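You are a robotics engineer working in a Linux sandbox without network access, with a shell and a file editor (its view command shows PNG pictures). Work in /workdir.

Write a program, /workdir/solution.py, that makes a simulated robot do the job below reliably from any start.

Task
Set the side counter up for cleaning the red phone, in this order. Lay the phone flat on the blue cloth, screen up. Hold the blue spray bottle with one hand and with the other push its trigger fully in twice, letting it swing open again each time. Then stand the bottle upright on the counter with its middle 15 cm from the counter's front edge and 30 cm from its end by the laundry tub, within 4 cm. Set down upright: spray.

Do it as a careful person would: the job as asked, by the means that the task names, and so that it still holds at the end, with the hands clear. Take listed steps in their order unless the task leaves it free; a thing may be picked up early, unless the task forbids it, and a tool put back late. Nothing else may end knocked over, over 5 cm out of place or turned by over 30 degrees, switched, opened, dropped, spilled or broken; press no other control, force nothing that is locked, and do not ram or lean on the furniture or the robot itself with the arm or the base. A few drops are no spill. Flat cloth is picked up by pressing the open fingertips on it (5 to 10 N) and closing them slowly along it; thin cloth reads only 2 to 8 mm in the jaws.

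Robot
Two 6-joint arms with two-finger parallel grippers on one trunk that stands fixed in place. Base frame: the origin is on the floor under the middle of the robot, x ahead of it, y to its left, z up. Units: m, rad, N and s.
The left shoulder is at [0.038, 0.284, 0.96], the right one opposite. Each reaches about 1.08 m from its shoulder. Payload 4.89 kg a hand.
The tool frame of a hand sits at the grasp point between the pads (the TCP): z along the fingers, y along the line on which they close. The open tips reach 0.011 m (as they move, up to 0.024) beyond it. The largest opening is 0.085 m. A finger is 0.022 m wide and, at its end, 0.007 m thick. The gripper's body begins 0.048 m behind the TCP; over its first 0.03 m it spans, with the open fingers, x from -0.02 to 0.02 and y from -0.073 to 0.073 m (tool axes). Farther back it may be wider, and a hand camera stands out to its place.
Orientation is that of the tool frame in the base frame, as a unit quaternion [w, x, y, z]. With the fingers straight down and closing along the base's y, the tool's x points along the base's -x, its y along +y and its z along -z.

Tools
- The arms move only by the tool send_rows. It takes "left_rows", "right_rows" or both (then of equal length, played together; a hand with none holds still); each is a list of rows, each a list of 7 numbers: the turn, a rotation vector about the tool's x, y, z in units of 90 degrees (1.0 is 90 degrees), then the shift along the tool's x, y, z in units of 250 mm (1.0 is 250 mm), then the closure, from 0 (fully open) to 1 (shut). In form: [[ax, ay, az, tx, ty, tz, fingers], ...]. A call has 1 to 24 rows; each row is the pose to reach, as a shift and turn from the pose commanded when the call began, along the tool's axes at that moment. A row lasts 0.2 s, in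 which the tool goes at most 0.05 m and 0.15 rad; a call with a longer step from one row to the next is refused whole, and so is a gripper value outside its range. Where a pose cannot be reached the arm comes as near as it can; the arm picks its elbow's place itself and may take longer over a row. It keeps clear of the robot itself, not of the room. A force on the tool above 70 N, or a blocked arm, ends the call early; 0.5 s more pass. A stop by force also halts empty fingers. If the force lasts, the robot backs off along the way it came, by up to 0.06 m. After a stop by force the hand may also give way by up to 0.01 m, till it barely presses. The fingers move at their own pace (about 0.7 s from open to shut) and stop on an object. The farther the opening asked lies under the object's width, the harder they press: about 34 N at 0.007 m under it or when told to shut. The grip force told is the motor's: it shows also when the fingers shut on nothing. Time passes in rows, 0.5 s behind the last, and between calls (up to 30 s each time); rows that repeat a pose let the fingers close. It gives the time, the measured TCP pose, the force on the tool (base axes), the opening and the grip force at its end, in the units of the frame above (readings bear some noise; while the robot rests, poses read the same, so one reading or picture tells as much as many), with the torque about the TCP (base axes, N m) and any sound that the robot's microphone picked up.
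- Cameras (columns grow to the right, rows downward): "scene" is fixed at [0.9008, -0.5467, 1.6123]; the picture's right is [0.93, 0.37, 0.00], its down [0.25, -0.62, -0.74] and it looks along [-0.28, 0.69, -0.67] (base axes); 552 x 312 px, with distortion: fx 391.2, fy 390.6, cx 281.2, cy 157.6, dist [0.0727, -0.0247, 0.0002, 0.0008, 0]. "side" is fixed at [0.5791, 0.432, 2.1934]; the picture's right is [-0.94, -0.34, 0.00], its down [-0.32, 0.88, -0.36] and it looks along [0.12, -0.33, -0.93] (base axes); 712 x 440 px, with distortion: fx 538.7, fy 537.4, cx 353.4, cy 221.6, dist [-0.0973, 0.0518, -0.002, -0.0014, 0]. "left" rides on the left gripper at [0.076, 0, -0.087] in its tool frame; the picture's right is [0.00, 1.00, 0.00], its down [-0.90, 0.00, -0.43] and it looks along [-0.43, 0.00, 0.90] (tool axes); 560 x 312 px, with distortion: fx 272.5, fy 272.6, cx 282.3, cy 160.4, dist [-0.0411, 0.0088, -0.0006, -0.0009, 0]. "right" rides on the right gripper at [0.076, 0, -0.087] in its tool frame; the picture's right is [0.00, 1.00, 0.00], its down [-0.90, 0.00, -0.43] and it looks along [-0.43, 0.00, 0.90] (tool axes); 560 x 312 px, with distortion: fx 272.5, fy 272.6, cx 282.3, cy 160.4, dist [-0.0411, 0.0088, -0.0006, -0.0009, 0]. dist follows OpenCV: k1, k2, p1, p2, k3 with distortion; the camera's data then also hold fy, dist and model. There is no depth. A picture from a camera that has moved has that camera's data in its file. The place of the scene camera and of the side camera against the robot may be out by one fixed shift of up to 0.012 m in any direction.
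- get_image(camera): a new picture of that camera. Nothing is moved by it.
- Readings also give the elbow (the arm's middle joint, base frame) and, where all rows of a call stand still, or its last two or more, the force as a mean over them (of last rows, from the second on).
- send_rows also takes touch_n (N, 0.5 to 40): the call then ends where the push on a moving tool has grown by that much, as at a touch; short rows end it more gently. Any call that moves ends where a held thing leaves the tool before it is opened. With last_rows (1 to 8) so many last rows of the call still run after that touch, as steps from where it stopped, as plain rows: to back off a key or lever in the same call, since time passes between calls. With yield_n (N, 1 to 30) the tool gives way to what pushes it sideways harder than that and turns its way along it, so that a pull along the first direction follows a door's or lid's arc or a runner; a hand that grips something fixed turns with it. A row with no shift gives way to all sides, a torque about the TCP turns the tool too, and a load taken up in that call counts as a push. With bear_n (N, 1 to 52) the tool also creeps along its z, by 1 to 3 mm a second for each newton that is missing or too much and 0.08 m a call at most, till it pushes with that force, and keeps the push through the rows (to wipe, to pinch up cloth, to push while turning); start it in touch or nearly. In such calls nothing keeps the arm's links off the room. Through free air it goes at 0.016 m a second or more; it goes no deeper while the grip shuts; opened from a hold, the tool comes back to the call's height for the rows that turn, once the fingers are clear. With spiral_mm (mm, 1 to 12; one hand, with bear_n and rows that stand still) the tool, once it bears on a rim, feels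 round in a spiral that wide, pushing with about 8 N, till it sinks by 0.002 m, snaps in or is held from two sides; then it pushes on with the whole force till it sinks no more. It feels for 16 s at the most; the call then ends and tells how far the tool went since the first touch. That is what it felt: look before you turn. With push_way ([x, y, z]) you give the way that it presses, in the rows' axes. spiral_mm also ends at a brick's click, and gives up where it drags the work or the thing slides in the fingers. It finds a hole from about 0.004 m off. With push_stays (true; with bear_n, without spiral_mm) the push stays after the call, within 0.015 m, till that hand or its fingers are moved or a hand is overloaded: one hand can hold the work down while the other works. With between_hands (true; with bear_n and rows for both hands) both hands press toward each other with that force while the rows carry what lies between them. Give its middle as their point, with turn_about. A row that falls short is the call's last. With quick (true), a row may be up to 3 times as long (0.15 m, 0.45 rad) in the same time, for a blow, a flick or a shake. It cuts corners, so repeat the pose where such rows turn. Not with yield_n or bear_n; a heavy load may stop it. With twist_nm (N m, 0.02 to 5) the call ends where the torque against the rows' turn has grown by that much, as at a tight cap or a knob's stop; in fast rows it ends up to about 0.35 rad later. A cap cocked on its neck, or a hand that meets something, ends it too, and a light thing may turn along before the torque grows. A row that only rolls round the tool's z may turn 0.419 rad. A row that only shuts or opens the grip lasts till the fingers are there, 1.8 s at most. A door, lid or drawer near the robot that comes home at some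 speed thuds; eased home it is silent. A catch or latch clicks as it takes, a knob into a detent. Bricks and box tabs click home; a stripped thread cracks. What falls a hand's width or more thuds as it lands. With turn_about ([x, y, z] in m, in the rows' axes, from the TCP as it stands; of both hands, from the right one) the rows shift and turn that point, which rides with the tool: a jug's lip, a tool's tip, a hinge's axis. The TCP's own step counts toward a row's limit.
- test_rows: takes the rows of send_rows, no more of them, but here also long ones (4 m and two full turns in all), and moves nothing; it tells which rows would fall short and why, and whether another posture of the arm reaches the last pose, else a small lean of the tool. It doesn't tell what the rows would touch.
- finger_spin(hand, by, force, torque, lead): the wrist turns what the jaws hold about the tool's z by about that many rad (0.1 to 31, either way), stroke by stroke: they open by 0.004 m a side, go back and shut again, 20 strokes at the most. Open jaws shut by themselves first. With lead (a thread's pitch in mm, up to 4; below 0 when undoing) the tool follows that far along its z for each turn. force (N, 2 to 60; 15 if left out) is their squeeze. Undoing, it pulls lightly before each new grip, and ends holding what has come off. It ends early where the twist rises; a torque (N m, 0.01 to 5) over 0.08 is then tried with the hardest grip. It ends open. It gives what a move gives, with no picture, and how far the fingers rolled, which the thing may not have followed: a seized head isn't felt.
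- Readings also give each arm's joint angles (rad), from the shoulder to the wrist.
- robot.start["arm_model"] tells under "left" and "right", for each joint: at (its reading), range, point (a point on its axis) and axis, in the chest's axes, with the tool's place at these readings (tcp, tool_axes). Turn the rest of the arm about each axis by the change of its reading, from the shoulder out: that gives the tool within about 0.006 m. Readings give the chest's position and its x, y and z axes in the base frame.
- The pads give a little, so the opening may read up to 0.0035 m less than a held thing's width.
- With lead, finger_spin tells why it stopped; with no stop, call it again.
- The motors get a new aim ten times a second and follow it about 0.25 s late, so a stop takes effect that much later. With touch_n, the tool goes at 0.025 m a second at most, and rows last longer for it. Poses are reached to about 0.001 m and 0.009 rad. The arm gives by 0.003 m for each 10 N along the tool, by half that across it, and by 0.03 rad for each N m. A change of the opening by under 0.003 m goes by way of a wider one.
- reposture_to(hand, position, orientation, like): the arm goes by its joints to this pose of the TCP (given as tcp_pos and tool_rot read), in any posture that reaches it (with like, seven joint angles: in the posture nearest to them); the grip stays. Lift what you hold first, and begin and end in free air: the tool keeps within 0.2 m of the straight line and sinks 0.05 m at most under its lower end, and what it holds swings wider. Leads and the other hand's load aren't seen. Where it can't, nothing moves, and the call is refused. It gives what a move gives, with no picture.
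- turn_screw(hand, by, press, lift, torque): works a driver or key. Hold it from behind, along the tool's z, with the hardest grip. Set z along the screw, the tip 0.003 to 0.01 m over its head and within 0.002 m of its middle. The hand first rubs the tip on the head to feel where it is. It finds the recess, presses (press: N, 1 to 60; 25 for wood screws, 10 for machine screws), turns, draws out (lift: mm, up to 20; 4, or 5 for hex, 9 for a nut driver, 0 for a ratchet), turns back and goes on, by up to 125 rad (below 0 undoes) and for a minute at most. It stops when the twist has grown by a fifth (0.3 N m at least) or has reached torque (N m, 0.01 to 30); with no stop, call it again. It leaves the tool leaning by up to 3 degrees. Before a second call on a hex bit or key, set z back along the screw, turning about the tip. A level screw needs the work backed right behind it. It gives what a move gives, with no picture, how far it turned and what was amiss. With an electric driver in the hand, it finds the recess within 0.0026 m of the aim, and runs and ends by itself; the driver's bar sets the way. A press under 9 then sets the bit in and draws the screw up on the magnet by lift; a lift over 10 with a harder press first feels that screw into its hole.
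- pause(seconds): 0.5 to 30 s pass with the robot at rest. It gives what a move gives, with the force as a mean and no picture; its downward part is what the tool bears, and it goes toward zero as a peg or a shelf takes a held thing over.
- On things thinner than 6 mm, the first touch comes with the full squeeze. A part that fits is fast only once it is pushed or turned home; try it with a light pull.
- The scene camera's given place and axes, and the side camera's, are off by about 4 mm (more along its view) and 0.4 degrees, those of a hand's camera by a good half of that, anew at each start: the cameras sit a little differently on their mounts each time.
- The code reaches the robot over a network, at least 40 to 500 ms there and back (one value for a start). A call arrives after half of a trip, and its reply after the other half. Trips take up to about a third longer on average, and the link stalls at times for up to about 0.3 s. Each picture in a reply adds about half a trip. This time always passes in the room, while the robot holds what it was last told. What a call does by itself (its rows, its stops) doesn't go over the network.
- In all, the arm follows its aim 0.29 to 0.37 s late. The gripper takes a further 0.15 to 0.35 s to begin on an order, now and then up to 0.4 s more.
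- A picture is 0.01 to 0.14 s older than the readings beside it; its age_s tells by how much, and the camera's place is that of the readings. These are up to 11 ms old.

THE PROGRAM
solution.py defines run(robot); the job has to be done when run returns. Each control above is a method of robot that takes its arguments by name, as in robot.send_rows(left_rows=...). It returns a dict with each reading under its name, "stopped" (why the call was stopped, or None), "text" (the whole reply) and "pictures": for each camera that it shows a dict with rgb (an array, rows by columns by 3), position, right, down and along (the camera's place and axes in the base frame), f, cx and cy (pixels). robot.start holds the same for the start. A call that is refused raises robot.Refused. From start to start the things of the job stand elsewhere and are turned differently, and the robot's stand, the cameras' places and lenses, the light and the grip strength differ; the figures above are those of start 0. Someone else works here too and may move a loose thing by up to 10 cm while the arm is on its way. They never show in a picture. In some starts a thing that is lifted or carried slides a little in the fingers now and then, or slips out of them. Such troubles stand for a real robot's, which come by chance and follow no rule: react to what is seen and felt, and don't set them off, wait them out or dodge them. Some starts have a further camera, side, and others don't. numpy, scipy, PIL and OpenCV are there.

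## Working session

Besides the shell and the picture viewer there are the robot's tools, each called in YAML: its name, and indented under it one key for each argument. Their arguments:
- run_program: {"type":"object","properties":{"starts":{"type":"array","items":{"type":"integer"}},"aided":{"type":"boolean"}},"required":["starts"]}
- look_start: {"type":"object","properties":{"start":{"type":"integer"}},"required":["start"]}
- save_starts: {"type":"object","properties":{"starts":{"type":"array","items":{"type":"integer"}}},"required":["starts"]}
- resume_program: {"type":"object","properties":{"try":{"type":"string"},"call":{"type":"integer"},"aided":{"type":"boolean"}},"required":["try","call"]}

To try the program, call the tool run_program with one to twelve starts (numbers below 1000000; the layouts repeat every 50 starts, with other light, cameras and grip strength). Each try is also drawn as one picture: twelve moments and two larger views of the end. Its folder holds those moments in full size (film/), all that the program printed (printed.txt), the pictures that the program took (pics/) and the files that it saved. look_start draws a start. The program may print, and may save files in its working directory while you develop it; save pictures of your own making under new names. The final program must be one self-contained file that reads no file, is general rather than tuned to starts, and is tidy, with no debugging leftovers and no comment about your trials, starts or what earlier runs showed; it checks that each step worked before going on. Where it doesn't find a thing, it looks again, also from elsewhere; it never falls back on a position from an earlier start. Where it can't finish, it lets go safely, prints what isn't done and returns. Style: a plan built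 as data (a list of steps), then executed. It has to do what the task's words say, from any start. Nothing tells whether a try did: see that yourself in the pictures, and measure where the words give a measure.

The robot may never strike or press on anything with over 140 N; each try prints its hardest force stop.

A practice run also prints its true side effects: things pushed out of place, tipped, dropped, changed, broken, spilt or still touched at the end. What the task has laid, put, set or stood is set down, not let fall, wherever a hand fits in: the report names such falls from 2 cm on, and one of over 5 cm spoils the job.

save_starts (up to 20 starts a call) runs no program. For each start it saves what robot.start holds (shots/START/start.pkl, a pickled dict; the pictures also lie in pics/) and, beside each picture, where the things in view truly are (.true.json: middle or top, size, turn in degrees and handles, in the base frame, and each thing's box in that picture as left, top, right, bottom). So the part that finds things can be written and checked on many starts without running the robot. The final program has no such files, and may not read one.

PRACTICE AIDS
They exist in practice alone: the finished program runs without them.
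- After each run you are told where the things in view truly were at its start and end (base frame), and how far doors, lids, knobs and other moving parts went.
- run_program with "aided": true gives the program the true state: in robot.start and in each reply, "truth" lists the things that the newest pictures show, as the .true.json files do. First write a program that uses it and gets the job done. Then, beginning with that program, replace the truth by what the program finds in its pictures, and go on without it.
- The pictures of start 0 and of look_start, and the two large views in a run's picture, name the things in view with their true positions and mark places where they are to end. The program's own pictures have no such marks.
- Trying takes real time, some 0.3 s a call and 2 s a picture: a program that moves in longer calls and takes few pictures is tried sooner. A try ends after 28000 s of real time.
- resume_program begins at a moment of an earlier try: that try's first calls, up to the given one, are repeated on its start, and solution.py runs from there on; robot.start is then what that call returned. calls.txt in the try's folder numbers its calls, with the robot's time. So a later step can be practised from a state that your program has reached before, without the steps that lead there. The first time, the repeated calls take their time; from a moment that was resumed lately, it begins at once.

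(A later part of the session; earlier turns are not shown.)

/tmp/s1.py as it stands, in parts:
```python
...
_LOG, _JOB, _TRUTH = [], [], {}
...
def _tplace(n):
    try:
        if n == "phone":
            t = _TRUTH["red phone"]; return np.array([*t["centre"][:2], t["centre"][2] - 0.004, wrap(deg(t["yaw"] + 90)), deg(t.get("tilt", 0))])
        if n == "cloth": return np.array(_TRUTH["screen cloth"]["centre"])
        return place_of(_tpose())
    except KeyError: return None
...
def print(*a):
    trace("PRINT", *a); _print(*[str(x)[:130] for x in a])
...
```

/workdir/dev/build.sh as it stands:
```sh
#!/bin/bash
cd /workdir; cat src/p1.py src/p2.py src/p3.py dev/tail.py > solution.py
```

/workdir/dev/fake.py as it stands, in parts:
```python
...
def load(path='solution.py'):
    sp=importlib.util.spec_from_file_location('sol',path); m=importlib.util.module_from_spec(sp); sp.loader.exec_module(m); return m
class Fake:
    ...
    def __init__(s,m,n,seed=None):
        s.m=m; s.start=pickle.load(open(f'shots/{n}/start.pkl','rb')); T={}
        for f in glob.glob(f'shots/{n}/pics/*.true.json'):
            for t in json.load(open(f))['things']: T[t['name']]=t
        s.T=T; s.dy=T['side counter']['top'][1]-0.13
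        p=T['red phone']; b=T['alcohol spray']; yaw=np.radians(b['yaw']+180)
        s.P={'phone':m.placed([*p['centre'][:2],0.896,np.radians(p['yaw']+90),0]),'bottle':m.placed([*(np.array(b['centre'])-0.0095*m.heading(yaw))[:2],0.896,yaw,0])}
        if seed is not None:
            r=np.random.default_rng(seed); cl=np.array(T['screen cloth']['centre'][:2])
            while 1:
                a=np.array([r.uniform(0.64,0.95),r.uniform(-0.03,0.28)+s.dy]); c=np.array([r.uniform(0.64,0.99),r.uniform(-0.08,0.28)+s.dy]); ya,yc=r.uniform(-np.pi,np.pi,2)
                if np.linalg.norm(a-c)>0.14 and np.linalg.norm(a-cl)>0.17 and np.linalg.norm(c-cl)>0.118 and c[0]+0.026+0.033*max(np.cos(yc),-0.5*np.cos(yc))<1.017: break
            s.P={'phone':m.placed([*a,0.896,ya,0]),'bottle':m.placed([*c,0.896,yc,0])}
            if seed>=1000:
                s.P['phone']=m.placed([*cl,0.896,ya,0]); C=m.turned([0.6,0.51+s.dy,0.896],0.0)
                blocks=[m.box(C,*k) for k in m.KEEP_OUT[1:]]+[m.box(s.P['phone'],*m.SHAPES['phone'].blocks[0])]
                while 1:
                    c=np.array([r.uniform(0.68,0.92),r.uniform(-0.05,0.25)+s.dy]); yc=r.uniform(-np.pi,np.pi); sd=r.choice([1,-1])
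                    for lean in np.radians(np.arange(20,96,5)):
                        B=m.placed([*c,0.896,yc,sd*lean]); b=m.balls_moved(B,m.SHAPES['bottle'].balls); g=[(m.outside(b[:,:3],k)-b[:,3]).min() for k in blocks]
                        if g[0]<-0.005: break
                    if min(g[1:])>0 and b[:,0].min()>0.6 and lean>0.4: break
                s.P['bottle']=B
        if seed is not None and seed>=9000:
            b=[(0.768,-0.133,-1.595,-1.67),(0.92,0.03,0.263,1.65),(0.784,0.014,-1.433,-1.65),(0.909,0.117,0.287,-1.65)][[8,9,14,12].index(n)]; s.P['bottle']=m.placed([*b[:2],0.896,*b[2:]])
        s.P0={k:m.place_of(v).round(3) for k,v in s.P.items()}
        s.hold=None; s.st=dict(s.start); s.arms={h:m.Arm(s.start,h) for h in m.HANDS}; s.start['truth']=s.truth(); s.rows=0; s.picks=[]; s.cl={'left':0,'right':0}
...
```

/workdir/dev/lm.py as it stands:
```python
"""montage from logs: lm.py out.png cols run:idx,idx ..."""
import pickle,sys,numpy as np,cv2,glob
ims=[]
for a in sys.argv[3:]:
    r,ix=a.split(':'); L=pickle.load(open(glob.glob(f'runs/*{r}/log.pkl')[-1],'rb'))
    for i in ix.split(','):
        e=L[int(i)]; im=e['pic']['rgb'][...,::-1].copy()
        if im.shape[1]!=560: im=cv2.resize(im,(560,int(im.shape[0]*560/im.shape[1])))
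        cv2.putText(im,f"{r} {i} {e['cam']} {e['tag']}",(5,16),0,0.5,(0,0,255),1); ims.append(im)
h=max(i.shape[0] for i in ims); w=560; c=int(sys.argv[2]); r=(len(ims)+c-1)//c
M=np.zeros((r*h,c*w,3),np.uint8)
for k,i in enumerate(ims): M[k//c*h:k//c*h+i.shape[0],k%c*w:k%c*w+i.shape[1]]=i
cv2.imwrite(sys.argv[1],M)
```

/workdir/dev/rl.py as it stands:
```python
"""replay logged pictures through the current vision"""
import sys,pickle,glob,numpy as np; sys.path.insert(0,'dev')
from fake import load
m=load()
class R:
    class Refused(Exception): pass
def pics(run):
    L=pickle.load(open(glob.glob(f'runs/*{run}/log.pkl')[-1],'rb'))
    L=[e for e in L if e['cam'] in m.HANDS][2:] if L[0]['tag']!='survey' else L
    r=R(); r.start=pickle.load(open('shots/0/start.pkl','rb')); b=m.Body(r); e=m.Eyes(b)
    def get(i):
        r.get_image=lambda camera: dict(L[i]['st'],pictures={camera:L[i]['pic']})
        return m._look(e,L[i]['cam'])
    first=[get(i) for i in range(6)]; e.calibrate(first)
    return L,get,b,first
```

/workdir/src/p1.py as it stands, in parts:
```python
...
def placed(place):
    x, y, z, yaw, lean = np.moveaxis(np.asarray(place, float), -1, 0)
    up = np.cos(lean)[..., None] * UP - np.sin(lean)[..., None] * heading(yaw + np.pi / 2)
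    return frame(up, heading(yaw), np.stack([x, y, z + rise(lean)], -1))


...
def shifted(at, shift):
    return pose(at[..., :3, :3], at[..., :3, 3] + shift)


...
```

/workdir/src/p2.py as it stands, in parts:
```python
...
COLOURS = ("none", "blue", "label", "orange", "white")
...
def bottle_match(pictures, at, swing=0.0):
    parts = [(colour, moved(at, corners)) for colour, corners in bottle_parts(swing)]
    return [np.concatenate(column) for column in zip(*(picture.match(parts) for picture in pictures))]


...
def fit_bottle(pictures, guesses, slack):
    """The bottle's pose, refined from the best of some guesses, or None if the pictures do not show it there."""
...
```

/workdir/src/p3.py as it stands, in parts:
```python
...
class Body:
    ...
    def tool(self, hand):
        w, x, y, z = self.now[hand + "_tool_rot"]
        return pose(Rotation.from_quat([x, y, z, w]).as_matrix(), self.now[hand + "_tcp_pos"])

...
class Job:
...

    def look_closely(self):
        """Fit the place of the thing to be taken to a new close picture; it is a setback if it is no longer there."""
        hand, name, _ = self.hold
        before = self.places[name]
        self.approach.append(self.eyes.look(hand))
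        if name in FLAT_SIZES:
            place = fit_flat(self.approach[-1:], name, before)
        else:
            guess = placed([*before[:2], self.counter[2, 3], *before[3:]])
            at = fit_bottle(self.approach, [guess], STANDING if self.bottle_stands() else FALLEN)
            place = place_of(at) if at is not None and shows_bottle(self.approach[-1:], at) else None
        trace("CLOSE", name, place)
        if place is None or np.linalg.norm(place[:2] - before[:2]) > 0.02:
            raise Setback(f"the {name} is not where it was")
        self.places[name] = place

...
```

```bash
cd /workdir && for r in 010_start8 010_start9 010_start12; do echo == $r; grep -E "STEP|KNOCK|CHOSE|PRINT|PUSH|TRIGGER|DOWN|SIGHT" runs/$r/trace.txt | cut -c1-210; done
```

```text
== 010_start8
0.0 #-1 STEP look the counter over, hands clear
12.1 #5 STEP lay the phone on the cloth
12.1 #5 CHOSE phone right 0.33
71.8 #11 DOWN True 0.0006065142124238587 stopped in row 19 (right hand): the force on the tool changed by as much as was asked; the commanded pose now lies on the row's line, as far along as the tool got
75.1 #11 STEP look the counter over, hands clear
87.9 #15 STEP KNOCK
87.9 #15 KNOCK 0.5883093652186185 right
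107.5 #17 STEP look the counter over, hands clear
126.2 #21 STEP stand the bottle up if it has fallen
126.2 #21 CHOSE bottle right 9.59
180.0 #28 SIGHT [ 0.663  0.043  0.901 -0.683 -1.434] tilt 82.2 | T [ 0.66   0.044  0.897 -0.695 -1.414]
185.6 #28 DOWN True 0.036049128077100256 None
190.3 #28 STEP look the counter over, hands clear
205.8 #32 STEP stand the bottle up if it has fallen
205.8 #32 CHOSE bottle left 3.93
265.2 #39 SIGHT [ 0.708  0.138  0.923 -1.324  0.208] tilt 11.9 | T [ 0.706  0.139  0.922 -1.355  0.181]
275.8 #39 DOWN True 0.001715363359872435 stopped in row 16 (left hand): the force on the tool changed by as much as was asked; the commanded pose now lies on the row's line, as far along as the tool got
279.8 #39 STEP look the counter over, hands clear
298.8 #43 STEP hold the bottle
298.8 #43 CHOSE bottle left 0.24
333.2 #48 STEP push the trigger fully in twice
339.4 #49 SIGHT [ 0.723  0.133  0.927 -1.306  0.009] tilt 0.5 | T [ 0.723  0.134  0.927 -1.309 -0.   ]
342.7 #50 SIGHT [ 0.723  0.133  0.928 -1.286  0.007] tilt 0.5 | T [ 0.723  0.134  0.927 -1.309 -0.   ]
377.2 #51 TRIGGER 20.0
377.2 #51 PUSH [ 0.   0.  -0.   1.7  4.4  5.5  6.8  7.6  7.8  8.7  9.3 11.  14.4 18.7] [ -inf  -inf -69.  -68.7 -68.2 -66.5 -64.5 -62.6 -60.4 -58.8 -56.6 -55.3 -54.8 -54.8] 
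381.3 #52 SIGHT [ 0.72   0.13   0.927 -1.294 -0.014] tilt 1.0 | T [ 0.722  0.134  0.927 -1.309 -0.   ]
415.9 #53 TRIGGER 20.0
415.9 #53 PUSH [ 0.   0.   0.9  2.8  5.1  6.3  6.5  7.4  8.2  9.1  9.1 12.5 15.5 17.5] [ -inf  -inf -70.3 -68.1 -67.7 -65.8 -64.3 -62.1 -60.3 -58.2 -55.6 -54.9 -54.4 -54.5] 
419.9 #54 SIGHT [ 0.718  0.127  0.927 -1.303 -0.031] tilt 2.3 | T [ 0.722  0.134  0.927 -1.309 -0.   ]
429.3 #54 STEP stand the bottle in its place
436.3 #56 SIGHT [ 0.753  0.222  0.926 -1.342  0.019] tilt 1.4 | T [ 0.754  0.225  0.925 -1.317  0.028]
444.9 #56 DOWN True 0.0008319051513367981 stopped in row 17 (left hand): the force on the tool changed by as much as was asked; the commanded pose now lies on the row's line, as far along as the tool got
449.1 #56 STEP look the counter over, hands clear
461.6 #60 PRINT The job is done.
== 010_start9
0.0 #-1 STEP look the counter over, hands clear
11.7 #5 STEP lay the phone on the cloth
11.7 #5 CHOSE phone right 0.26
66.8 #11 DOWN True 0.00431872649874554 stopped in row 17 (right hand): the force on the tool changed by as much as was asked; the commanded pose now lies on the row's line, as far along as the tool got
71.1 #11 STEP look the counter over, hands clear
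85.4 #15 STEP KNOCK
85.4 #15 KNOCK 0.8786251178001494 left
106.2 #17 STEP look the counter over, hands clear
123.6 #21 STEP stand the bottle up if it has fallen
123.6 #21 CHOSE bottle right 7.66
181.0 #28 SIGHT [ 0.727 -0.004  0.926  1.309 -0.304] tilt 18.5 | T [ 0.724 -0.006  0.926  1.244 -0.287]
191.5 #28 DOWN True -0.00023261574984523303 stopped in row 18 (right hand): the force on the tool changed by as much as was asked; the commanded pose now lies on the row's line, as far along as the tool got
195.4 #28 STEP look the counter over, hands clear
213.8 #32 STEP hold the bottle
213.8 #32 CHOSE bottle right 0.25
246.2 #37 STEP push the trigger fully in twice
251.3 #38 SIGHT [0.72  0.05  0.928 1.348 0.01 ] tilt 0.6 | T [0.72  0.049 0.929 1.326 0.   ]
255.1 #39 SIGHT [0.722 0.052 0.928 1.365 0.012] tilt 1.2 | T [0.72  0.049 0.929 1.326 0.   ]
287.0 #40 TRIGGER 20.0
287.0 #40 PUSH [ 0.   0.  -0.3  2.   5.1  6.6  5.9  6.7  7.8  8.9  9.6 12.7 18.2] [ -inf  -inf -68.7 -68.5 -67.8 -65.7 -64.3 -61.8 -59.9 -57.8 -55.3 -54.6 -54.6] 
290.8 #41 SIGHT [0.722 0.052 0.928 1.368 0.007] tilt 1.1 | T [0.72  0.049 0.929 1.326 0.   ]
325.2 #42 TRIGGER 20.0
325.2 #42 PUSH [ 0.   0.  -0.2  5.   5.3  6.3  6.7  7.2  7.9  7.9  9.  12.3 14.3 16.8] [ -inf  -inf -68.8 -67.9 -66.2 -65.1 -63.1 -60.9 -59.8 -57.  -55.2 -54.7 -54.8 -54.5] 
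329.1 #43 SIGHT [0.722 0.053 0.928 1.381 0.006] tilt 1.4 | T [0.72  0.049 0.929 1.326 0.   ]
338.6 #43 STEP stand the bottle in its place
349.1 #45 SIGHT [0.749 0.208 0.925 1.34  0.002] tilt 0.3 | T [0.747 0.206 0.926 1.257 0.   ]
357.7 #45 DOWN True -4.543198849893404e-05 stopped in row 18 (right hand): the force on the tool changed by as much as was asked; the commanded pose now lies on the row's line, as far along as the tool got
362.8 #45 STEP look the counter over, hands clear
376.2 #49 PRINT The job is done.
== 010_start12
0.0 #-1 STEP look the counter over, hands clear
14.0 #5 STEP lay the phone on the cloth
14.0 #5 CHOSE phone left 0.44
77.2 #11 DOWN True 0.0009003380590294485 stopped in row 20 (left hand): the force on the tool changed by as much as was asked; the commanded pose now lies on the row's line, as far along as the tool got
80.8 #11 STEP look the counter over, hands clear
98.8 #15 STEP KNOCK
98.8 #15 KNOCK 3.6082797914987186 left
120.9 #17 STEP look the counter over, hands clear
140.1 #21 STEP stand the bottle up if it has fallen
140.1 #21 CHOSE bottle left 4.91
193.5 #28 SIGHT [ 0.774  0.13   0.924 -1.295  0.18 ] tilt 10.7 | T [ 0.774  0.132  0.923 -1.291  0.168]
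203.8 #28 DOWN True 0.002161467119087934 stopped in row 16 (left hand): the force on the tool changed by as much as was asked; the commanded pose now lies on the row's line, as far along as the tool got
209.5 #28 STEP look the counter over, hands clear
229.2 #32 STEP hold the bottle
229.2 #32 CHOSE bottle left 0.23
267.5 #37 STEP push the trigger fully in twice
275.6 #38 SIGHT [ 0.762  0.133  0.927 -1.303  0.015] tilt 0.9 | T [ 0.761  0.134  0.926 -1.309 -0.   ]
280.2 #39 SIGHT [ 0.759  0.131  0.927 -1.263 -0.015] tilt 1.1 | T [ 0.761  0.134  0.926 -1.309 -0.   ]
316.1 #40 TRIGGER 20.0
316.1 #40 PUSH [ 0.   0.   0.   3.1  4.4  5.4  6.2  6.9  8.4  7.2  7.9 13.3 15.6] [ -inf  -inf -67.5 -67.5 -66.6 -64.6 -63.3 -60.9 -58.6 -56.8 -54.8 -54.4 -54.1] 
320.4 #41 SIGHT [ 0.758  0.13   0.927 -1.262 -0.031] tilt 2.2 | T [ 0.761  0.134  0.926 -1.309 -0.   ]
358.9 #42 TRIGGER 20.0
358.9 #42 PUSH [ 0.   0.   0.7  3.1  4.9  6.3  7.1  8.4  9.   9.4 10.7 11.9 15.5 18.6] [ -inf  -inf -67.7 -67.2 -66.5 -64.8 -63.2 -61.4 -58.6 -56.8 -54.6 -54.1 -54.  -54. ] 
363.4 #43 SIGHT [ 0.756  0.128  0.927 -1.265 -0.041] tilt 2.8 | T [ 0.761  0.134  0.926 -1.309 -0.   ]
373.6 #43 STEP stand the bottle in its place
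380.5 #45 SIGHT [ 0.748  0.219  0.924 -0.999  0.038] tilt 2.2 | T [ 0.747  0.219  0.922 -1.08   0.032]
389.9 #45 DOWN True 0.002443879002199556 stopped in row 17 (left hand): the force on the tool changed by as much as was asked; the commanded pose now lies on the row's line, as far along as the tool got
394.5 #45 STEP look the counter over, hands clear
407.8 #49 PRINT The job is done.
```

```bash
cd /workdir && grep -v " GRIP" runs/010_start14/trace.txt | awk '$1>130' | cut -c1-230 | head -150
```

```text
142.5 #21 Q ('bottle', -1.0, -0.06, 569, 474)
142.5 #21 Q ('bottle', 0.89, 0.66, 1017, 1396)
142.5 #21 Q ('phone', 0.89, 0.94)
142.5 #21 Q ('cloth', 0.82, 0.64)
142.5 #21 FOUND bottle [ 0.798  0.054  0.899 -1.741 -1.668] T [ 0.797  0.055  0.897 -1.747 -1.648]; phone [ 0.722 -0.113  0.896 -0.681  0.   ] T [ 0.722 -0.115  0.897  2.461  0.   ]; cloth [ 0.721 -0.114  0.896 -1.466  0.   ] T [ 
142.5 #21 STEP stand the bottle up if it has fallen
142.5 #21 CHOSE bottle left 8.32
157.8 #22 Q ('bottle', 0.94, 0.82, 1569, 1953)
157.8 #22 Q ('bottle', 0.94, 0.82, 1569, 1953)
157.8 #22 CLOSE bottle [ 0.799  0.053  0.899 -1.747 -1.679] | T [ 0.797  0.055  0.897 -1.747 -1.648]
161.4 #23 Q ('bottle', 0.93, 0.83, 3427, 4374)
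161.4 #23 Q ('bottle', 0.94, 0.84, 1920, 2446)
161.4 #23 CLOSE bottle [ 0.801  0.055  0.899 -1.757 -1.68 ] | T [ 0.797  0.055  0.897 -1.747 -1.648]
163.9 #24 Q ('bottle', 0.88, 0.83, 5288, 6824)
163.9 #24 Q ('bottle', 0.79, 0.83, 1822, 2404)
163.9 #24 CLOSE bottle [ 0.8    0.054  0.899 -1.75  -1.68 ] | T [ 0.797  0.055  0.897 -1.747 -1.648]
166.7 #25 Q ('bottle', 0.86, 0.82, 6223, 8460)
166.7 #25 Q ('bottle', 0.6, 0.82, 741, 1616)
166.7 #25 CLOSE bottle None | T [ 0.797  0.055  0.897 -1.747 -1.648]
166.7 #25 PRINT stand the bottle up if it has fallen: the bottle is not where it was
176.5 #27 Q ('bottle', 0.0, 0.0, 0, 0)
176.5 #27 Q ('bottle', 0.95, 0.8, 1961, 2134)
176.5 #27 Q ('phone', 0.9, 0.86)
176.5 #27 Q ('cloth', 0.91, 0.56)
176.5 #27 FOUND bottle [ 0.797  0.053  0.9   -1.744 -1.677] T [ 0.797  0.055  0.897 -1.747 -1.648]; phone [ 0.721 -0.115  0.896 -0.681  0.   ] T [ 0.722 -0.115  0.897  2.461  0.   ]; cloth [ 0.721 -0.115  0.896 -1.466  0.   ] T [ 
176.5 #27 STEP look the counter over, hands clear
197.6 #31 Q ('bottle', -1.0, -0.06, 676, 590)
197.6 #31 Q ('bottle', 0.91, 0.7, 1028, 1379)
197.6 #31 Q ('phone', 0.91, 0.97)
197.6 #31 Q ('cloth', 0.83, 0.63)
197.6 #31 FOUND bottle [ 0.798  0.055  0.898 -1.748 -1.669] T [ 0.797  0.055  0.897 -1.747 -1.648]; phone [ 0.722 -0.113  0.896 -0.681  0.   ] T [ 0.722 -0.115  0.897  2.461  0.   ]; cloth [ 0.721 -0.114  0.896 -1.466  0.   ] T [ 
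197.6 #31 STEP stand the bottle up if it has fallen
197.6 #31 CHOSE bottle left 8.32
212.2 #32 Q ('bottle', 0.94, 0.84, 1703, 1976)
212.2 #32 Q ('bottle', 0.94, 0.84, 1703, 1976)
212.2 #32 CLOSE bottle [ 0.8    0.054  0.898 -1.749 -1.676] | T [ 0.797  0.055  0.897 -1.747 -1.648]
215.6 #33 Q ('bottle', 0.91, 0.85, 3554, 4394)
215.6 #33 Q ('bottle', 0.93, 0.85, 1901, 2437)
215.6 #33 CLOSE bottle [ 0.801  0.053  0.898 -1.746 -1.674] | T [ 0.797  0.055  0.897 -1.747 -1.648]
219.2 #34 Q ('bottle', 0.85, 0.84, 5147, 6833)
219.2 #34 Q ('bottle', 0.77, 0.85, 1666, 2412)
219.2 #34 CLOSE bottle [ 0.8    0.054  0.899 -1.75  -1.682] | T [ 0.797  0.055  0.897 -1.747 -1.648]
221.8 #35 Q ('bottle', 0.84, 0.84, 6004, 8465)
221.8 #35 Q ('bottle', 0.56, 0.83, 666, 1566)
221.8 #35 CLOSE bottle None | T [ 0.797  0.055  0.897 -1.747 -1.648]
221.8 #35 PRINT stand the bottle up if it has fallen: the bottle is not where it was
230.4 #37 Q ('bottle', 0.0, 0.0, 0, 0)
230.4 #37 Q ('bottle', 0.94, 0.81, 1857, 2137)
230.4 #37 Q ('phone', 0.9, 0.88)
230.4 #37 Q ('cloth', 0.91, 0.56)
230.4 #37 FOUND bottle [ 0.8    0.053  0.898 -1.747 -1.682] T [ 0.797  0.055  0.897 -1.747 -1.648]; phone [ 0.721 -0.115  0.896 -0.681  0.   ] T [ 0.722 -0.115  0.897  2.461  0.   ]; cloth [ 0.721 -0.115  0.896 -1.466  0.   ] T [ 
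230.4 #37 STEP look the counter over, hands clear
253.0 #41 Q ('bottle', -1.0, -0.09, 514, 445)
253.0 #41 Q ('bottle', 0.89, 0.68, 1016, 1385)
253.0 #41 Q ('phone', 0.9, 0.97)
253.0 #41 Q ('cloth', 0.82, 0.63)
253.0 #41 FOUND bottle [ 0.798  0.055  0.898 -1.748 -1.667] T [ 0.797  0.055  0.897 -1.747 -1.648]; phone [ 0.722 -0.113  0.896 -0.681  0.   ] T [ 0.722 -0.115  0.897  2.461  0.   ]; cloth [ 0.721 -0.114  0.896 -1.466  0.   ] T [ 
253.0 #41 STEP stand the bottle up if it has fallen
253.0 #41 CHOSE bottle right 8.86
276.7 #42 Q ('bottle', 0.97, 0.84, 1901, 2096)
276.7 #42 Q ('bottle', 0.97, 0.84, 1901, 2096)
276.7 #42 CLOSE bottle [ 0.8    0.054  0.899 -1.748 -1.684] | T [ 0.797  0.055  0.897 -1.747 -1.648]
279.4 #43 Q ('bottle', 0.97, 0.84, 4267, 4615)
279.4 #43 Q ('bottle', 0.98, 0.83, 2346, 2533)
279.4 #43 CLOSE bottle [ 0.801  0.054  0.898 -1.749 -1.678] | T [ 0.797  0.055  0.897 -1.747 -1.648]
282.6 #44 Q ('bottle', 0.94, 0.84, 6633, 7182)
282.6 #44 Q ('bottle', 0.92, 0.83, 2431, 2550)
282.6 #44 CLOSE bottle [ 0.799  0.054  0.899 -1.746 -1.684] | T [ 0.797  0.055  0.897 -1.747 -1.648]
286.8 #45 Q ('bottle', 0.91, 0.82, 7672, 8803)
286.8 #45 Q ('bottle', 0.68, 0.77, 940, 1588)
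286.8 #45 CLOSE bottle None | T [ 0.797  0.055  0.897 -1.747 -1.648]
286.8 #45 PRINT stand the bottle up if it has fallen: the bottle is not where it was
296.5 #47 Q ('bottle', -1.0, 0.34, 30, 218)
296.5 #47 Q ('bottle', 0.96, 0.82, 1988, 2075)
296.5 #47 Q ('phone', 0.9, 0.76)
296.5 #47 Q ('cloth', 0.79, 0.53)
296.5 #47 FOUND bottle [ 0.8    0.054  0.898 -1.747 -1.68 ] T [ 0.797  0.055  0.897 -1.747 -1.648]; phone [ 0.721 -0.111  0.896 -0.681  0.   ] T [ 0.722 -0.115  0.897  2.461  0.   ]; cloth [ 0.721 -0.113  0.896 -1.466  0.   ] T [ 
296.5 #47 STEP look the counter over, hands clear
319.8 #51 Q ('bottle', -1.0, -0.18, 653, 584)
319.8 #51 Q ('bottle', 0.89, 0.66, 1020, 1375)
319.8 #51 Q ('phone', 0.88, 0.94)
319.8 #51 Q ('cloth', 0.82, 0.64)
319.8 #51 FOUND bottle [ 0.798  0.055  0.898 -1.748 -1.668] T [ 0.797  0.055  0.897 -1.747 -1.648]; phone [ 0.722 -0.113  0.896 -0.681  0.   ] T [ 0.722 -0.115  0.897  2.461  0.   ]; cloth [ 0.722 -0.114  0.896 -1.466  0.   ] T [ 
319.8 #51 STEP stand the bottle up if it has fallen
319.8 #51 CHOSE bottle left 8.94
344.3 #52 Q ('bottle', 0.99, 0.87, 3787, 2665)
344.3 #52 Q ('bottle', 0.99, 0.87, 3787, 2665)
344.3 #52 CLOSE bottle [ 0.8    0.053  0.897 -1.745 -1.672] | T [ 0.797  0.055  0.897 -1.747 -1.648]
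348.0 #53 Q ('bottle', 0.99, 0.87, 8803, 5572)
348.0 #53 Q ('bottle', 0.99, 0.86, 4981, 2916)
348.0 #53 CLOSE bottle [ 0.8    0.053  0.897 -1.747 -1.674] | T [ 0.797  0.055  0.897 -1.747 -1.648]
351.2 #54 Q ('bottle', 0.99, 0.84, 15084, 8210)
351.2 #54 Q ('bottle', 0.99, 0.77, 6283, 2639)
351.2 #54 CLOSE bottle [ 0.799  0.054  0.899 -1.749 -1.678] | T [ 0.797  0.055  0.897 -1.747 -1.648]
354.6 #55 Q ('bottle', 0.97, 0.82, 22622, 10763)
354.6 #55 Q ('bottle', 0.95, 0.78, 7575, 2564)
354.6 #55 CLOSE bottle [ 0.799  0.054  0.899 -1.75  -1.676] | T [ 0.797  0.055  0.897 -1.747 -1.648]
360.4 #56 Q ('bottle', 0.93, 0.81, 29380, 13354)
360.4 #56 Q ('bottle', 0.83, 0.74, 6723, 2586)
360.4 #56 CLOSE bottle [ 0.799  0.054  0.9   -1.748 -1.681] | T [ 0.797  0.055  0.897 -1.747 -1.648]
374.8 #56 LOAD 26.3
377.1 #56 PRINT stand the bottle up if it has fallen: stopped in row 2 (left hand): the force on the tool changed by as much as was asked; the commanded pose now lies on the row's line, as far along as the tool got
379.4 #58 Q ('bottle', 0.14, 0.95, 1855, 2986)
379.4 #58 SIGHT None
386.7 #58 DOWN True 0.06488433072856659 stopped in row 4 (left hand): the force on the tool changed by as much as was asked; the commanded pose now lies on the row's line, as far along as the tool got
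393.0 #60 Q ('bottle', -1.0, 0.0, 17, 0)
393.0 #60 Q ('bottle', 0.97, 0.79, 3782, 2753)
393.0 #60 Q ('phone', 0.91, 0.88)
393.0 #60 Q ('cloth', 0.92, 0.56)
393.0 #60 FOUND bottle [ 0.79   0.026  0.897 -1.575 -1.664] T [ 0.788  0.027  0.898 -1.569 -1.66 ]; phone [ 0.722 -0.114  0.896 -0.681  0.   ] T [ 0.722 -0.115  0.897  2.461  0.   ]; cloth [ 0.722 -0.115  0.896 -1.466  0.   ] T [ 
393.0 #60 STEP look the counter over, hands clear
414.5 #64 Q ('bottle', -1.0, -0.36, 680, 594)
414.5 #64 Q ('bottle', 0.89, 0.63, 1053, 1406)
414.5 #64 Q ('phone', 0.89, 0.96)
414.5 #64 Q ('cloth', 0.82, 0.64)
414.5 #64 FOUND bottle [ 0.788  0.027  0.899 -1.576 -1.659] T [ 0.788  0.027  0.898 -1.569 -1.66 ]; phone [ 0.722 -0.113  0.896 -0.681  0.   ] T [ 0.722 -0.115  0.897  2.461  0.   ]; cloth [ 0.721 -0.114  0.896 -1.466  0.   ] T [ 
414.5 #64 STEP stand the bottle up if it has fallen
414.5 #64 CHOSE bottle left 8.29
433.4 #65 Q ('bottle', 0.92, 0.8, 1771, 1993)
433.4 #65 Q ('bottle', 0.92, 0.8, 1771, 1993)
433.4 #65 CLOSE bottle [ 0.791  0.026  0.898 -1.576 -1.663] | T [ 0.788  0.027  0.898 -1.569 -1.66 ]
435.8 #66 Q ('bottle', 0.89, 0.8, 3665, 4450)
435.8 #66 Q ('bottle', 0.87, 0.82, 1958, 2456)
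435.8 #66 CLOSE bottle [ 0.791  0.027  0.899 -1.582 -1.673] | T [ 0.788  0.027  0.898 -1.569 -1.66 ]
439.5 #67 Q ('bottle', 0.84, 0.8, 5303, 6749)
439.5 #67 Q ('bottle', 0.77, 0.78, 1726, 2314)
439.5 #67 CLOSE bottle [ 0.79   0.027  0.899 -1.578 -1.678] | T [ 0.788  0.027  0.898 -1.569 -1.66 ]
442.4 #68 Q ('bottle', 0.78, 0.82, 5848, 8222)
442.4 #68 Q ('bottle', 0.53, 0.89, 792, 1501)
442.4 #68 CLOSE bottle None | T [ 0.788  0.027  0.898 -1.569 -1.66 ]
442.4 #68 PRINT stand the bottle up if it has fallen: the bottle is not where it was
450.9 #70 Q ('bottle', 0.0, 0.0, 0, 0)
450.9 #70 Q ('bottle', 0.92, 0.78, 2025, 2151)
450.9 #70 Q ('phone', 0.91, 0.88)
450.9 #70 Q ('cloth', 0.91, 0.56)
450.9 #70 FOUND bottle [ 0.79   0.026  0.898 -1.571 -1.662] T [ 0.788  0.027  0.898 -1.569 -1.66 ]; phone [ 0.722 -0.114  0.896 -0.681  0.   ] T [ 0.722 -0.115  0.897  2.461  0.   ]; cloth [ 0.721 -0.115  0.896 -1.466  0.   ] T [ 
450.9 #70 STEP look the counter over, hands clear
470.6 #74 Q ('bottle', -1.0, -0.17, 692, 570)
470.6 #74 Q ('bottle', 0.86, 0.6, 1033, 1396)
470.6 #74 Q ('phone', 0.9, 0.96)
470.6 #74 Q ('cloth', 0.81, 0.63)
470.6 #74 FOUND bottle [ 0.789  0.028  0.899 -1.581 -1.66 ] T [ 0.788  0.027  0.898 -1.569 -1.66 ]; phone [ 0.722 -0.113  0.896 -0.681  0.   ] T [ 0.722 -0.115  0.897  2.461  0.   ]; cloth [ 0.722 -0.114  0.896 -1.466  0.   ] T [ 
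470.6 #74 STEP stand the bottle up if it has fallen
470.6 #74 CHOSE bottle left 8.29
491.3 #75 Q ('bottle', 0.92, 0.81, 1713, 1962)
491.3 #75 Q ('bottle', 0.92, 0.81, 1713, 1962)
491.3 #75 CLOSE bottle [ 0.791  0.026  0.898 -1.574 -1.669] | T [ 0.788  0.027  0.898 -1.569 -1.66 ]
493.8 #76 Q ('bottle', 0.88, 0.81, 3492, 4389)
493.8 #76 Q ('bottle', 0.86, 0.81, 1831, 2434)
493.8 #76 CLOSE bottle [ 0.791  0.027  0.899 -1.579 -1.676] | T [ 0.788  0.027  0.898 -1.569 -1.66 ]
```

View /workdir/runs/010_start14/film.png

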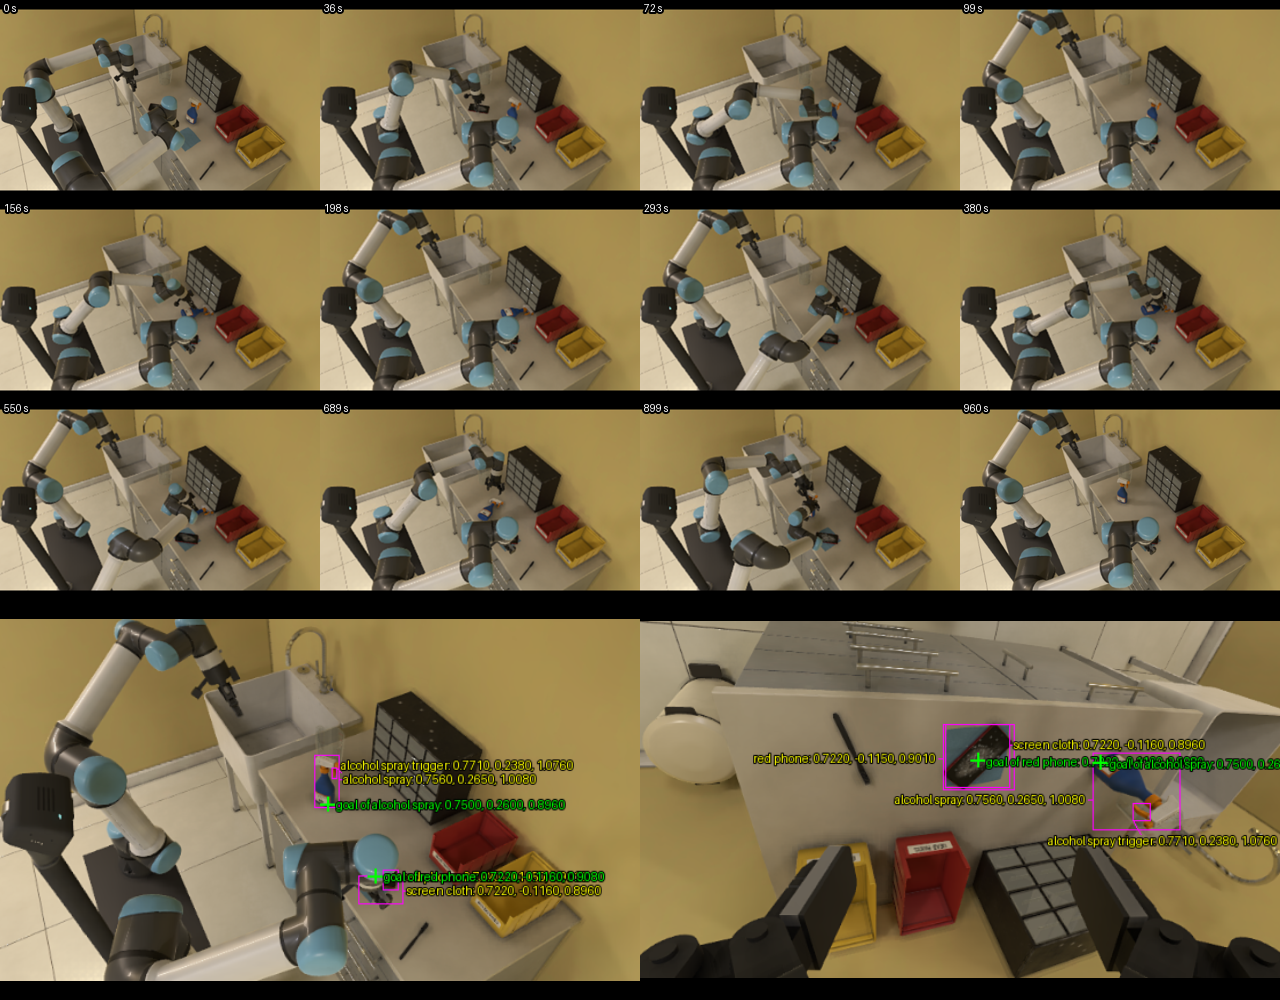

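```bash
cd /workdir && export OMP_NUM_THREADS=1 && python dev/lm.py dev/m1.png 2 010_start14:25,55,56,57,58,60 && grep -n -E "^(3[5-9][0-9])\." runs/010_start14/trace.txt | grep -v " Q " | cut -c1-150 | head -20; grep -E " (36[0-9]|37[0-9])\.[0-9]" runs/010_start14/calls.txt | cut -c1-250 | head -20
```

```text
145:351.2 #54 CLOSE bottle [ 0.799  0.054  0.899 -1.749 -1.678] | T [ 0.797  0.055  0.897 -1.747 -1.648]
148:354.6 #55 CLOSE bottle [ 0.799  0.054  0.899 -1.75  -1.676] | T [ 0.797  0.055  0.897 -1.747 -1.648]
151:360.4 #56 CLOSE bottle [ 0.799  0.054  0.9   -1.748 -1.681] | T [ 0.797  0.055  0.897 -1.747 -1.648]
152:369.3 #56 GRIP 0.0288
153:374.8 #56 LOAD 26.3
154:374.8 #56 GRIP 0.0288
155:377.1 #56 PRINT stand the bottle up if it has fallen: stopped in row 2 (left hand): the force on the tool changed by as much as was asked; the com
157:379.4 #58 SIGHT None
158:386.7 #58 DOWN True 0.06488433072856659 stopped in row 4 (left hand): the force on the tool changed by as much as was asked; the commanded pose no
163:393.0 #60 FOUND bottle [ 0.79   0.026  0.897 -1.575 -1.664] T [ 0.788  0.027  0.898 -1.569 -1.66 ]; phone [ 0.722 -0.114  0.896 -0.681  0.   ] T [
164:393.0 #60 STEP look the counter over, hands clear
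157 360.4 s send_rows
158 360.7 s get_image
159 365.7 s send_rows
160 367.5 s pause
161 369.3 s send_rows
162 371.2 s send_rows
163 373.0 s send_rows
164 374.8 s pause
165 377.1 s send_rows
166 379.4 s pause
167 379.7 s get_image
```

View /workdir/dev/m1.png

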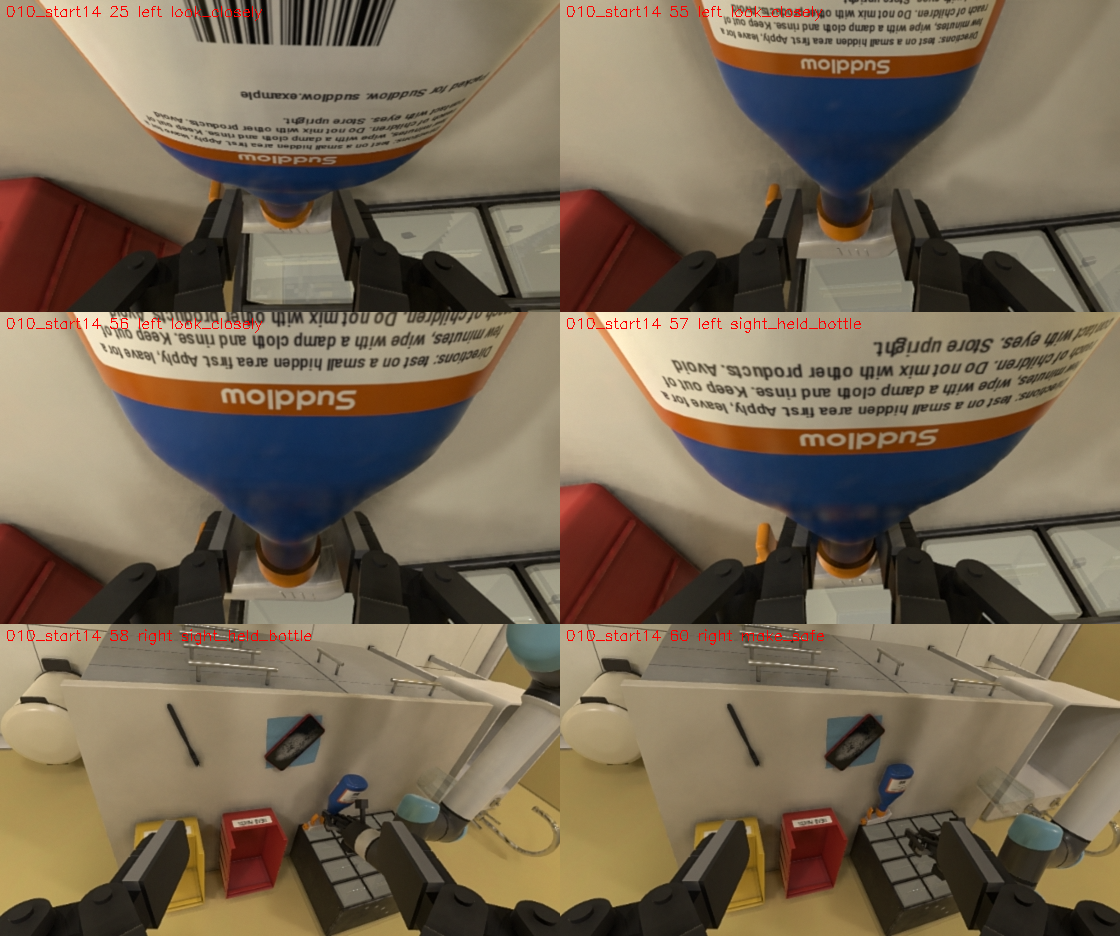

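```bash
cd /workdir && export OMP_NUM_THREADS=1 OPENBLAS_NUM_THREADS=1 && dev/build.sh && cat > dev/bs.py <<'EOF'
import sys; sys.path.insert(0,'dev')
from rl import *
m.trace=lambda *a: None
rows=[]
def stats(p,at):
    c,e=m.bottle_match([p],at); b,o=(e[c==m.COLOURS.index(k)] for k in('blue','orange')); a=np.concatenate([b,o])
    return [b.sum()/max(np.abs(b).sum(),1),o.sum()/max(np.abs(o).sum(),1),a.sum()/max(np.abs(a).sum(),1),e.sum()/max(np.abs(e).sum(),1),np.abs(b).sum(),np.abs(o).sum()]
for d in sorted(glob.glob('runs/0*')):
    if d[5:8] in('002','003','006','008'): continue
    L,get,b,first=pics(d[5:])
    for i,e in enumerate(L):
        m._TRUTH.update(e['truth'])
        if e['tag']!='look_closely' and not e['tag'].startswith('ref') or 'alcohol spray' not in e['truth']: continue
        t=m._tplace('bottle'); at=m.placed(t); tcp=np.array(e['st'][e['cam']+'_tcp_pos']); p=get(i); tz=p.tool[:3,2]
        d3=(at@[0,0,0.165,1])[:3]-tcp
        if not(np.linalg.norm(d3-tz*(d3@tz))<0.045 and -0.01<d3@tz<0.16): continue
        f=m.fit_bottle([p],[at],m.STANDING*0.3); f=at if f is None else f
        y=p.tool[:3,1]; w=np.cross(y,m.UP)
        rows.append((d[5:],i,round(d3@tz,3),stats(p,f),[max(stats(p,m.shifted(f,s*k*v))[j] for s in(1,-1)) for v,k in((y,0.008),(y,0.015),(w,0.015),(w,0.03)) for j in(0,2)]))
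A=np.array([r[3] for r in rows]); B=np.array([r[4] for r in rows]); print(len(A)); print(np.percentile(A,[0,2,10,50],axis=0).round(2)); print(np.percentile(B,[10,50,90,100],axis=0).round(2))
for r in rows:
    if r[3][0]<0.7 or r[3][2]<0.65: print(r[:3],np.round(r[3],2))
EOF
python dev/bs.py
```

```text
205
[[   0.78    0.28    0.59    0.06 1184.63  230.95]
 [   0.81    0.54    0.68    0.55 1729.85  457.82]
 [   0.94    0.75    0.86    0.81 2644.4  1405.13]
 [   0.98    0.85    0.93    0.91 8224.75 4042.79]]
[[ 0.54  0.17  0.15 -0.22  0.71  0.37 -0.27 -0.43]
 [ 0.64  0.47  0.35  0.11  0.98  0.73  0.94  0.55]
 [ 0.7   0.56  0.41  0.26  1.    0.89  1.    0.81]
 [ 0.75  0.63  0.52  0.4   1.    0.99  1.    0.99]]
('010_start14', 68, np.float64(0.048)) [   0.79    0.46    0.61    0.21 1403.81 1682.66]
('010_start14', 78, np.float64(0.046)) [   0.8     0.43    0.59    0.06 1184.63 1544.53]
```

```bash
cd /workdir && python - <<'EOF'
import json,glob,pickle
seen={}
for f in glob.glob('shots/14/pics/*.true.json'):
    for t in json.load(open(f))['things']: seen[t['name']]=t
L=pickle.load(open('runs/010_start14/log.pkl','rb'))
for e in L: seen.update(e['truth'])
for k,t in seen.items(): print(k,{a:b for a,b in t.items() if a not in('name','box')})
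EOF
python - <<'EOF'
import pickle,cv2,numpy as np
L=pickle.load(open('/workdir/runs/010_start14/log.pkl','rb'))
ims=[cv2.resize(L[i]['pic']['rgb'][...,::-1],None,fx=1.25,fy=1.25,interpolation=cv2.INTER_CUBIC) for i in (22,42,52,59)]
cv2.imwrite('/workdir/dev/m1.png',np.vstack([np.hstack(ims[:2]),np.hstack(ims[2:])]))
EOF
```

```text
red phone {'centre': [0.722, -0.115, 0.901], 'size': [0.073, 0.153, 0.008], 'yaw': 51.0, 'tilt': 0, 'foot_top_z': [0.897, 0.905]}
screen cloth {'centre': [0.722, -0.116, 0.896], 'corners': [[0.784, -0.042, 0.897], [0.647, -0.057, 0.897], [0.659, -0.194, 0.897], [0.796, -0.179, 0.897]], 'top_z': 0.898}
alcohol spray {'centre': [0.756, 0.265, 1.008], 'size': [0.099, 0.052, 0.225], 'yaw': 118.0, 'tilt': 0, 'foot_top_z': [0.896, 1.121]}
alcohol spray trigger {'centre': [0.771, 0.238, 1.076], 'handles': [[0.774, 0.232, 1.071]], 'moves': 'turns', 'axis': [0.88, 0.48, 0.0], 'pivot': [0.769, 0.241, 1.099], 'now': -0.0, 'shut_open': [0.0, 20.0]}
side counter {'top': [0.78, 0.18, 0.896], 'size': [0.3, 0.36], 'yaw': 0.0}
antistatic brush {'centre': [0.7, -0.37, 0.903], 'size': [0.15, 0.011, 0.014], 'yaw': 20.0, 'tilt': 3, 'foot_top_z': [0.896, 0.91]}
supply cupboard drawer {'centre': [0.826, 0.302, 0.78], 'handles': [[0.581, 0.302, 0.797]], 'moves': 'slides', 'axis': [-1.0, 0.0, 0.0], 'now': 0.0, 'shut_open': [0.0, 0.475]}
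measuring jug {'centre': [0.88, 0.47, 0.968], 'size': [0.173, 0.12, 0.145], 'yaw': 90.0, 'tilt': 0, 'foot_top_z': [0.896, 1.041], 'handles': [[0.88, 0.55, 0.976]]}
third second parts cabinet drawer {'centre': [1.105, 0.218, 0.998], 'handles': [[1.022, 0.218, 1.013]], 'moves': 'slides', 'axis': [-1.0, 0.0, 0.0], 'now': 0.0, 'shut_open': [0.0, 0.125]}
bottom second parts cabinet drawer {'centre': [1.105, 0.218, 0.925], 'handles': [[1.022, 0.218, 0.94]], 'moves': 'slides', 'axis': [-1.0, 0.0, 0.0], 'now': 0.0, 'shut_open': [0.0, 0.125]}
second second parts cabinet drawer {'centre': [1.105, 0.218, 1.071], 'handles': [[1.022, 0.218, 1.086]], 'moves': 'slides', 'axis': [-1.0, 0.0, 0.0], 'now': 0.0, 'shut_open': [0.0, 0.125]}
third third parts cabinet drawer {'centre': [1.105, 0.122, 0.998], 'handles': [[1.022, 0.122, 1.013]], 'moves': 'slides', 'axis': [-1.0, 0.0, 0.0], 'now': 0.0, 'shut_open': [0.0, 0.125]}
third left parts cabinet drawer {'centre': [1.105, 0.315, 0.998], 'handles': [[1.022, 0.315, 1.013]], 'moves': 'slides', 'axis': [-1.0, 0.0, 0.0], 'now': 0.0, 'shut_open': [0.0, 0.125]}
bottom third parts cabinet drawer {'centre': [1.105, 0.122, 0.925], 'handles': [[1.022, 0.122, 0.94]], 'moves': 'slides', 'axis': [-1.0, 0.0, 0.0], 'now': 0.0, 'shut_open': [0.0, 0.125]}
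bottom left parts cabinet drawer {'centre': [1.105, 0.315, 0.925], 'handles': [[1.022, 0.315, 0.94]], 'moves': 'slides', 'axis': [-1.0, 0.0, 0.0], 'now': 0.0, 'shut_open': [0.0, 0.125]}
second third parts cabinet drawer {'centre': [1.105, 0.122, 1.071], 'handles': [[1.022, 0.122, 1.086]], 'moves': 'slides', 'axis': [-1.0, 0.0, 0.0], 'now': 0.0, 'shut_open': [0.0, 0.125]}
second left parts cabinet drawer {'centre': [1.105, 0.315, 1.071], 'handles': [[1.022, 0.315, 1.086]], 'moves': 'slides', 'axis': [-1.0, 0.0, 0.0], 'now': 0.0, 'shut_open': [0.0, 0.125]}
top stock unit drawer {'centre': [0.826, -0.25, 0.779], 'handles': [[0.581, -0.25, 0.797]], 'moves': 'slides', 'axis': [-1.0, 0.0, 0.0], 'now': 0.0, 'shut_open': [0.0, 0.475]}
dead parts bin {'centre': [1.05, -0.21, 0.958], 'size': [0.15, 0.235, 0.125], 'yaw': -90.0, 'tilt': 0, 'foot_top_z': [0.896, 1.021], 'handles': [[0.936, -0.21, 0.961]]}
second stock unit drawer {'centre': [0.826, -0.25, 0.635], 'handles': [[0.581, -0.25, 0.653]], 'moves': 'slides', 'axis': [-1.0, 0.0, 0.0], 'now': 0.0, 'shut_open': [0.0, 0.475]}
bottom right parts cabinet drawer {'centre': [1.105, 0.024, 0.925], 'handles': [[1.022, 0.024, 0.94]], 'moves': 'slides', 'axis': [-1.0, 0.0, 0.0], 'now': -0.0, 'shut_open': [0.0, 0.125]}
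third right parts cabinet drawer {'centre': [1.105, 0.024, 0.998], 'handles': [[1.022, 0.024, 1.013]], 'moves': 'slides', 'axis': [-1.0, 0.0, 0.0], 'now': -0.0, 'shut_open': [0.0, 0.125]}
second right parts cabinet drawer {'centre': [1.105, 0.024, 1.071], 'handles': [[1.022, 0.024, 1.086]], 'moves': 'slides', 'axis': [-1.0, 0.0, 0.0], 'now': 0.0, 'shut_open': [0.0, 0.125]}
top right parts cabinet drawer {'centre': [1.105, 0.024, 1.144], 'handles': [[1.022, 0.024, 1.159]], 'moves': 'slides', 'axis': [-1.0, 0.0, 0.0], 'now': 0.0, 'shut_open': [0.0, 0.125]}
top third parts cabinet drawer {'centre': [1.105, 0.122, 1.144], 'handles': [[1.022, 0.122, 1.159]], 'moves': 'slides', 'axis': [-1.0, 0.0, 0.0], 'now': 0.0, 'shut_open': [0.0, 0.125]}
new charging board {'centre': [1.107, 0.218, 1.055], 'size': [0.064, 0.015, 0.003], 'yaw': 0.0, 'tilt': 0, 'foot_top_z': [1.054, 1.057]}
top second parts cabinet drawer {'centre': [1.105, 0.218, 1.144], 'handles': [[1.022, 0.218, 1.159]], 'moves': 'slides', 'axis': [-1.0, 0.0, 0.0], 'now': 0.0, 'shut_open': [0.0, 0.125]}
spare camera {'centre': [1.091, 0.124, 0.91], 'size': [0.02, 0.009, 0.005], 'yaw': 30.0, 'tilt': 0, 'foot_top_z': [0.908, 0.912]}
top left parts cabinet drawer {'centre': [1.105, 0.315, 1.144], 'handles': [[1.022, 0.315, 1.159]], 'moves': 'slides', 'axis': [-1.0, 0.0, 0.0], 'now': 0.0, 'shut_open': [0.0, 0.125]}
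```

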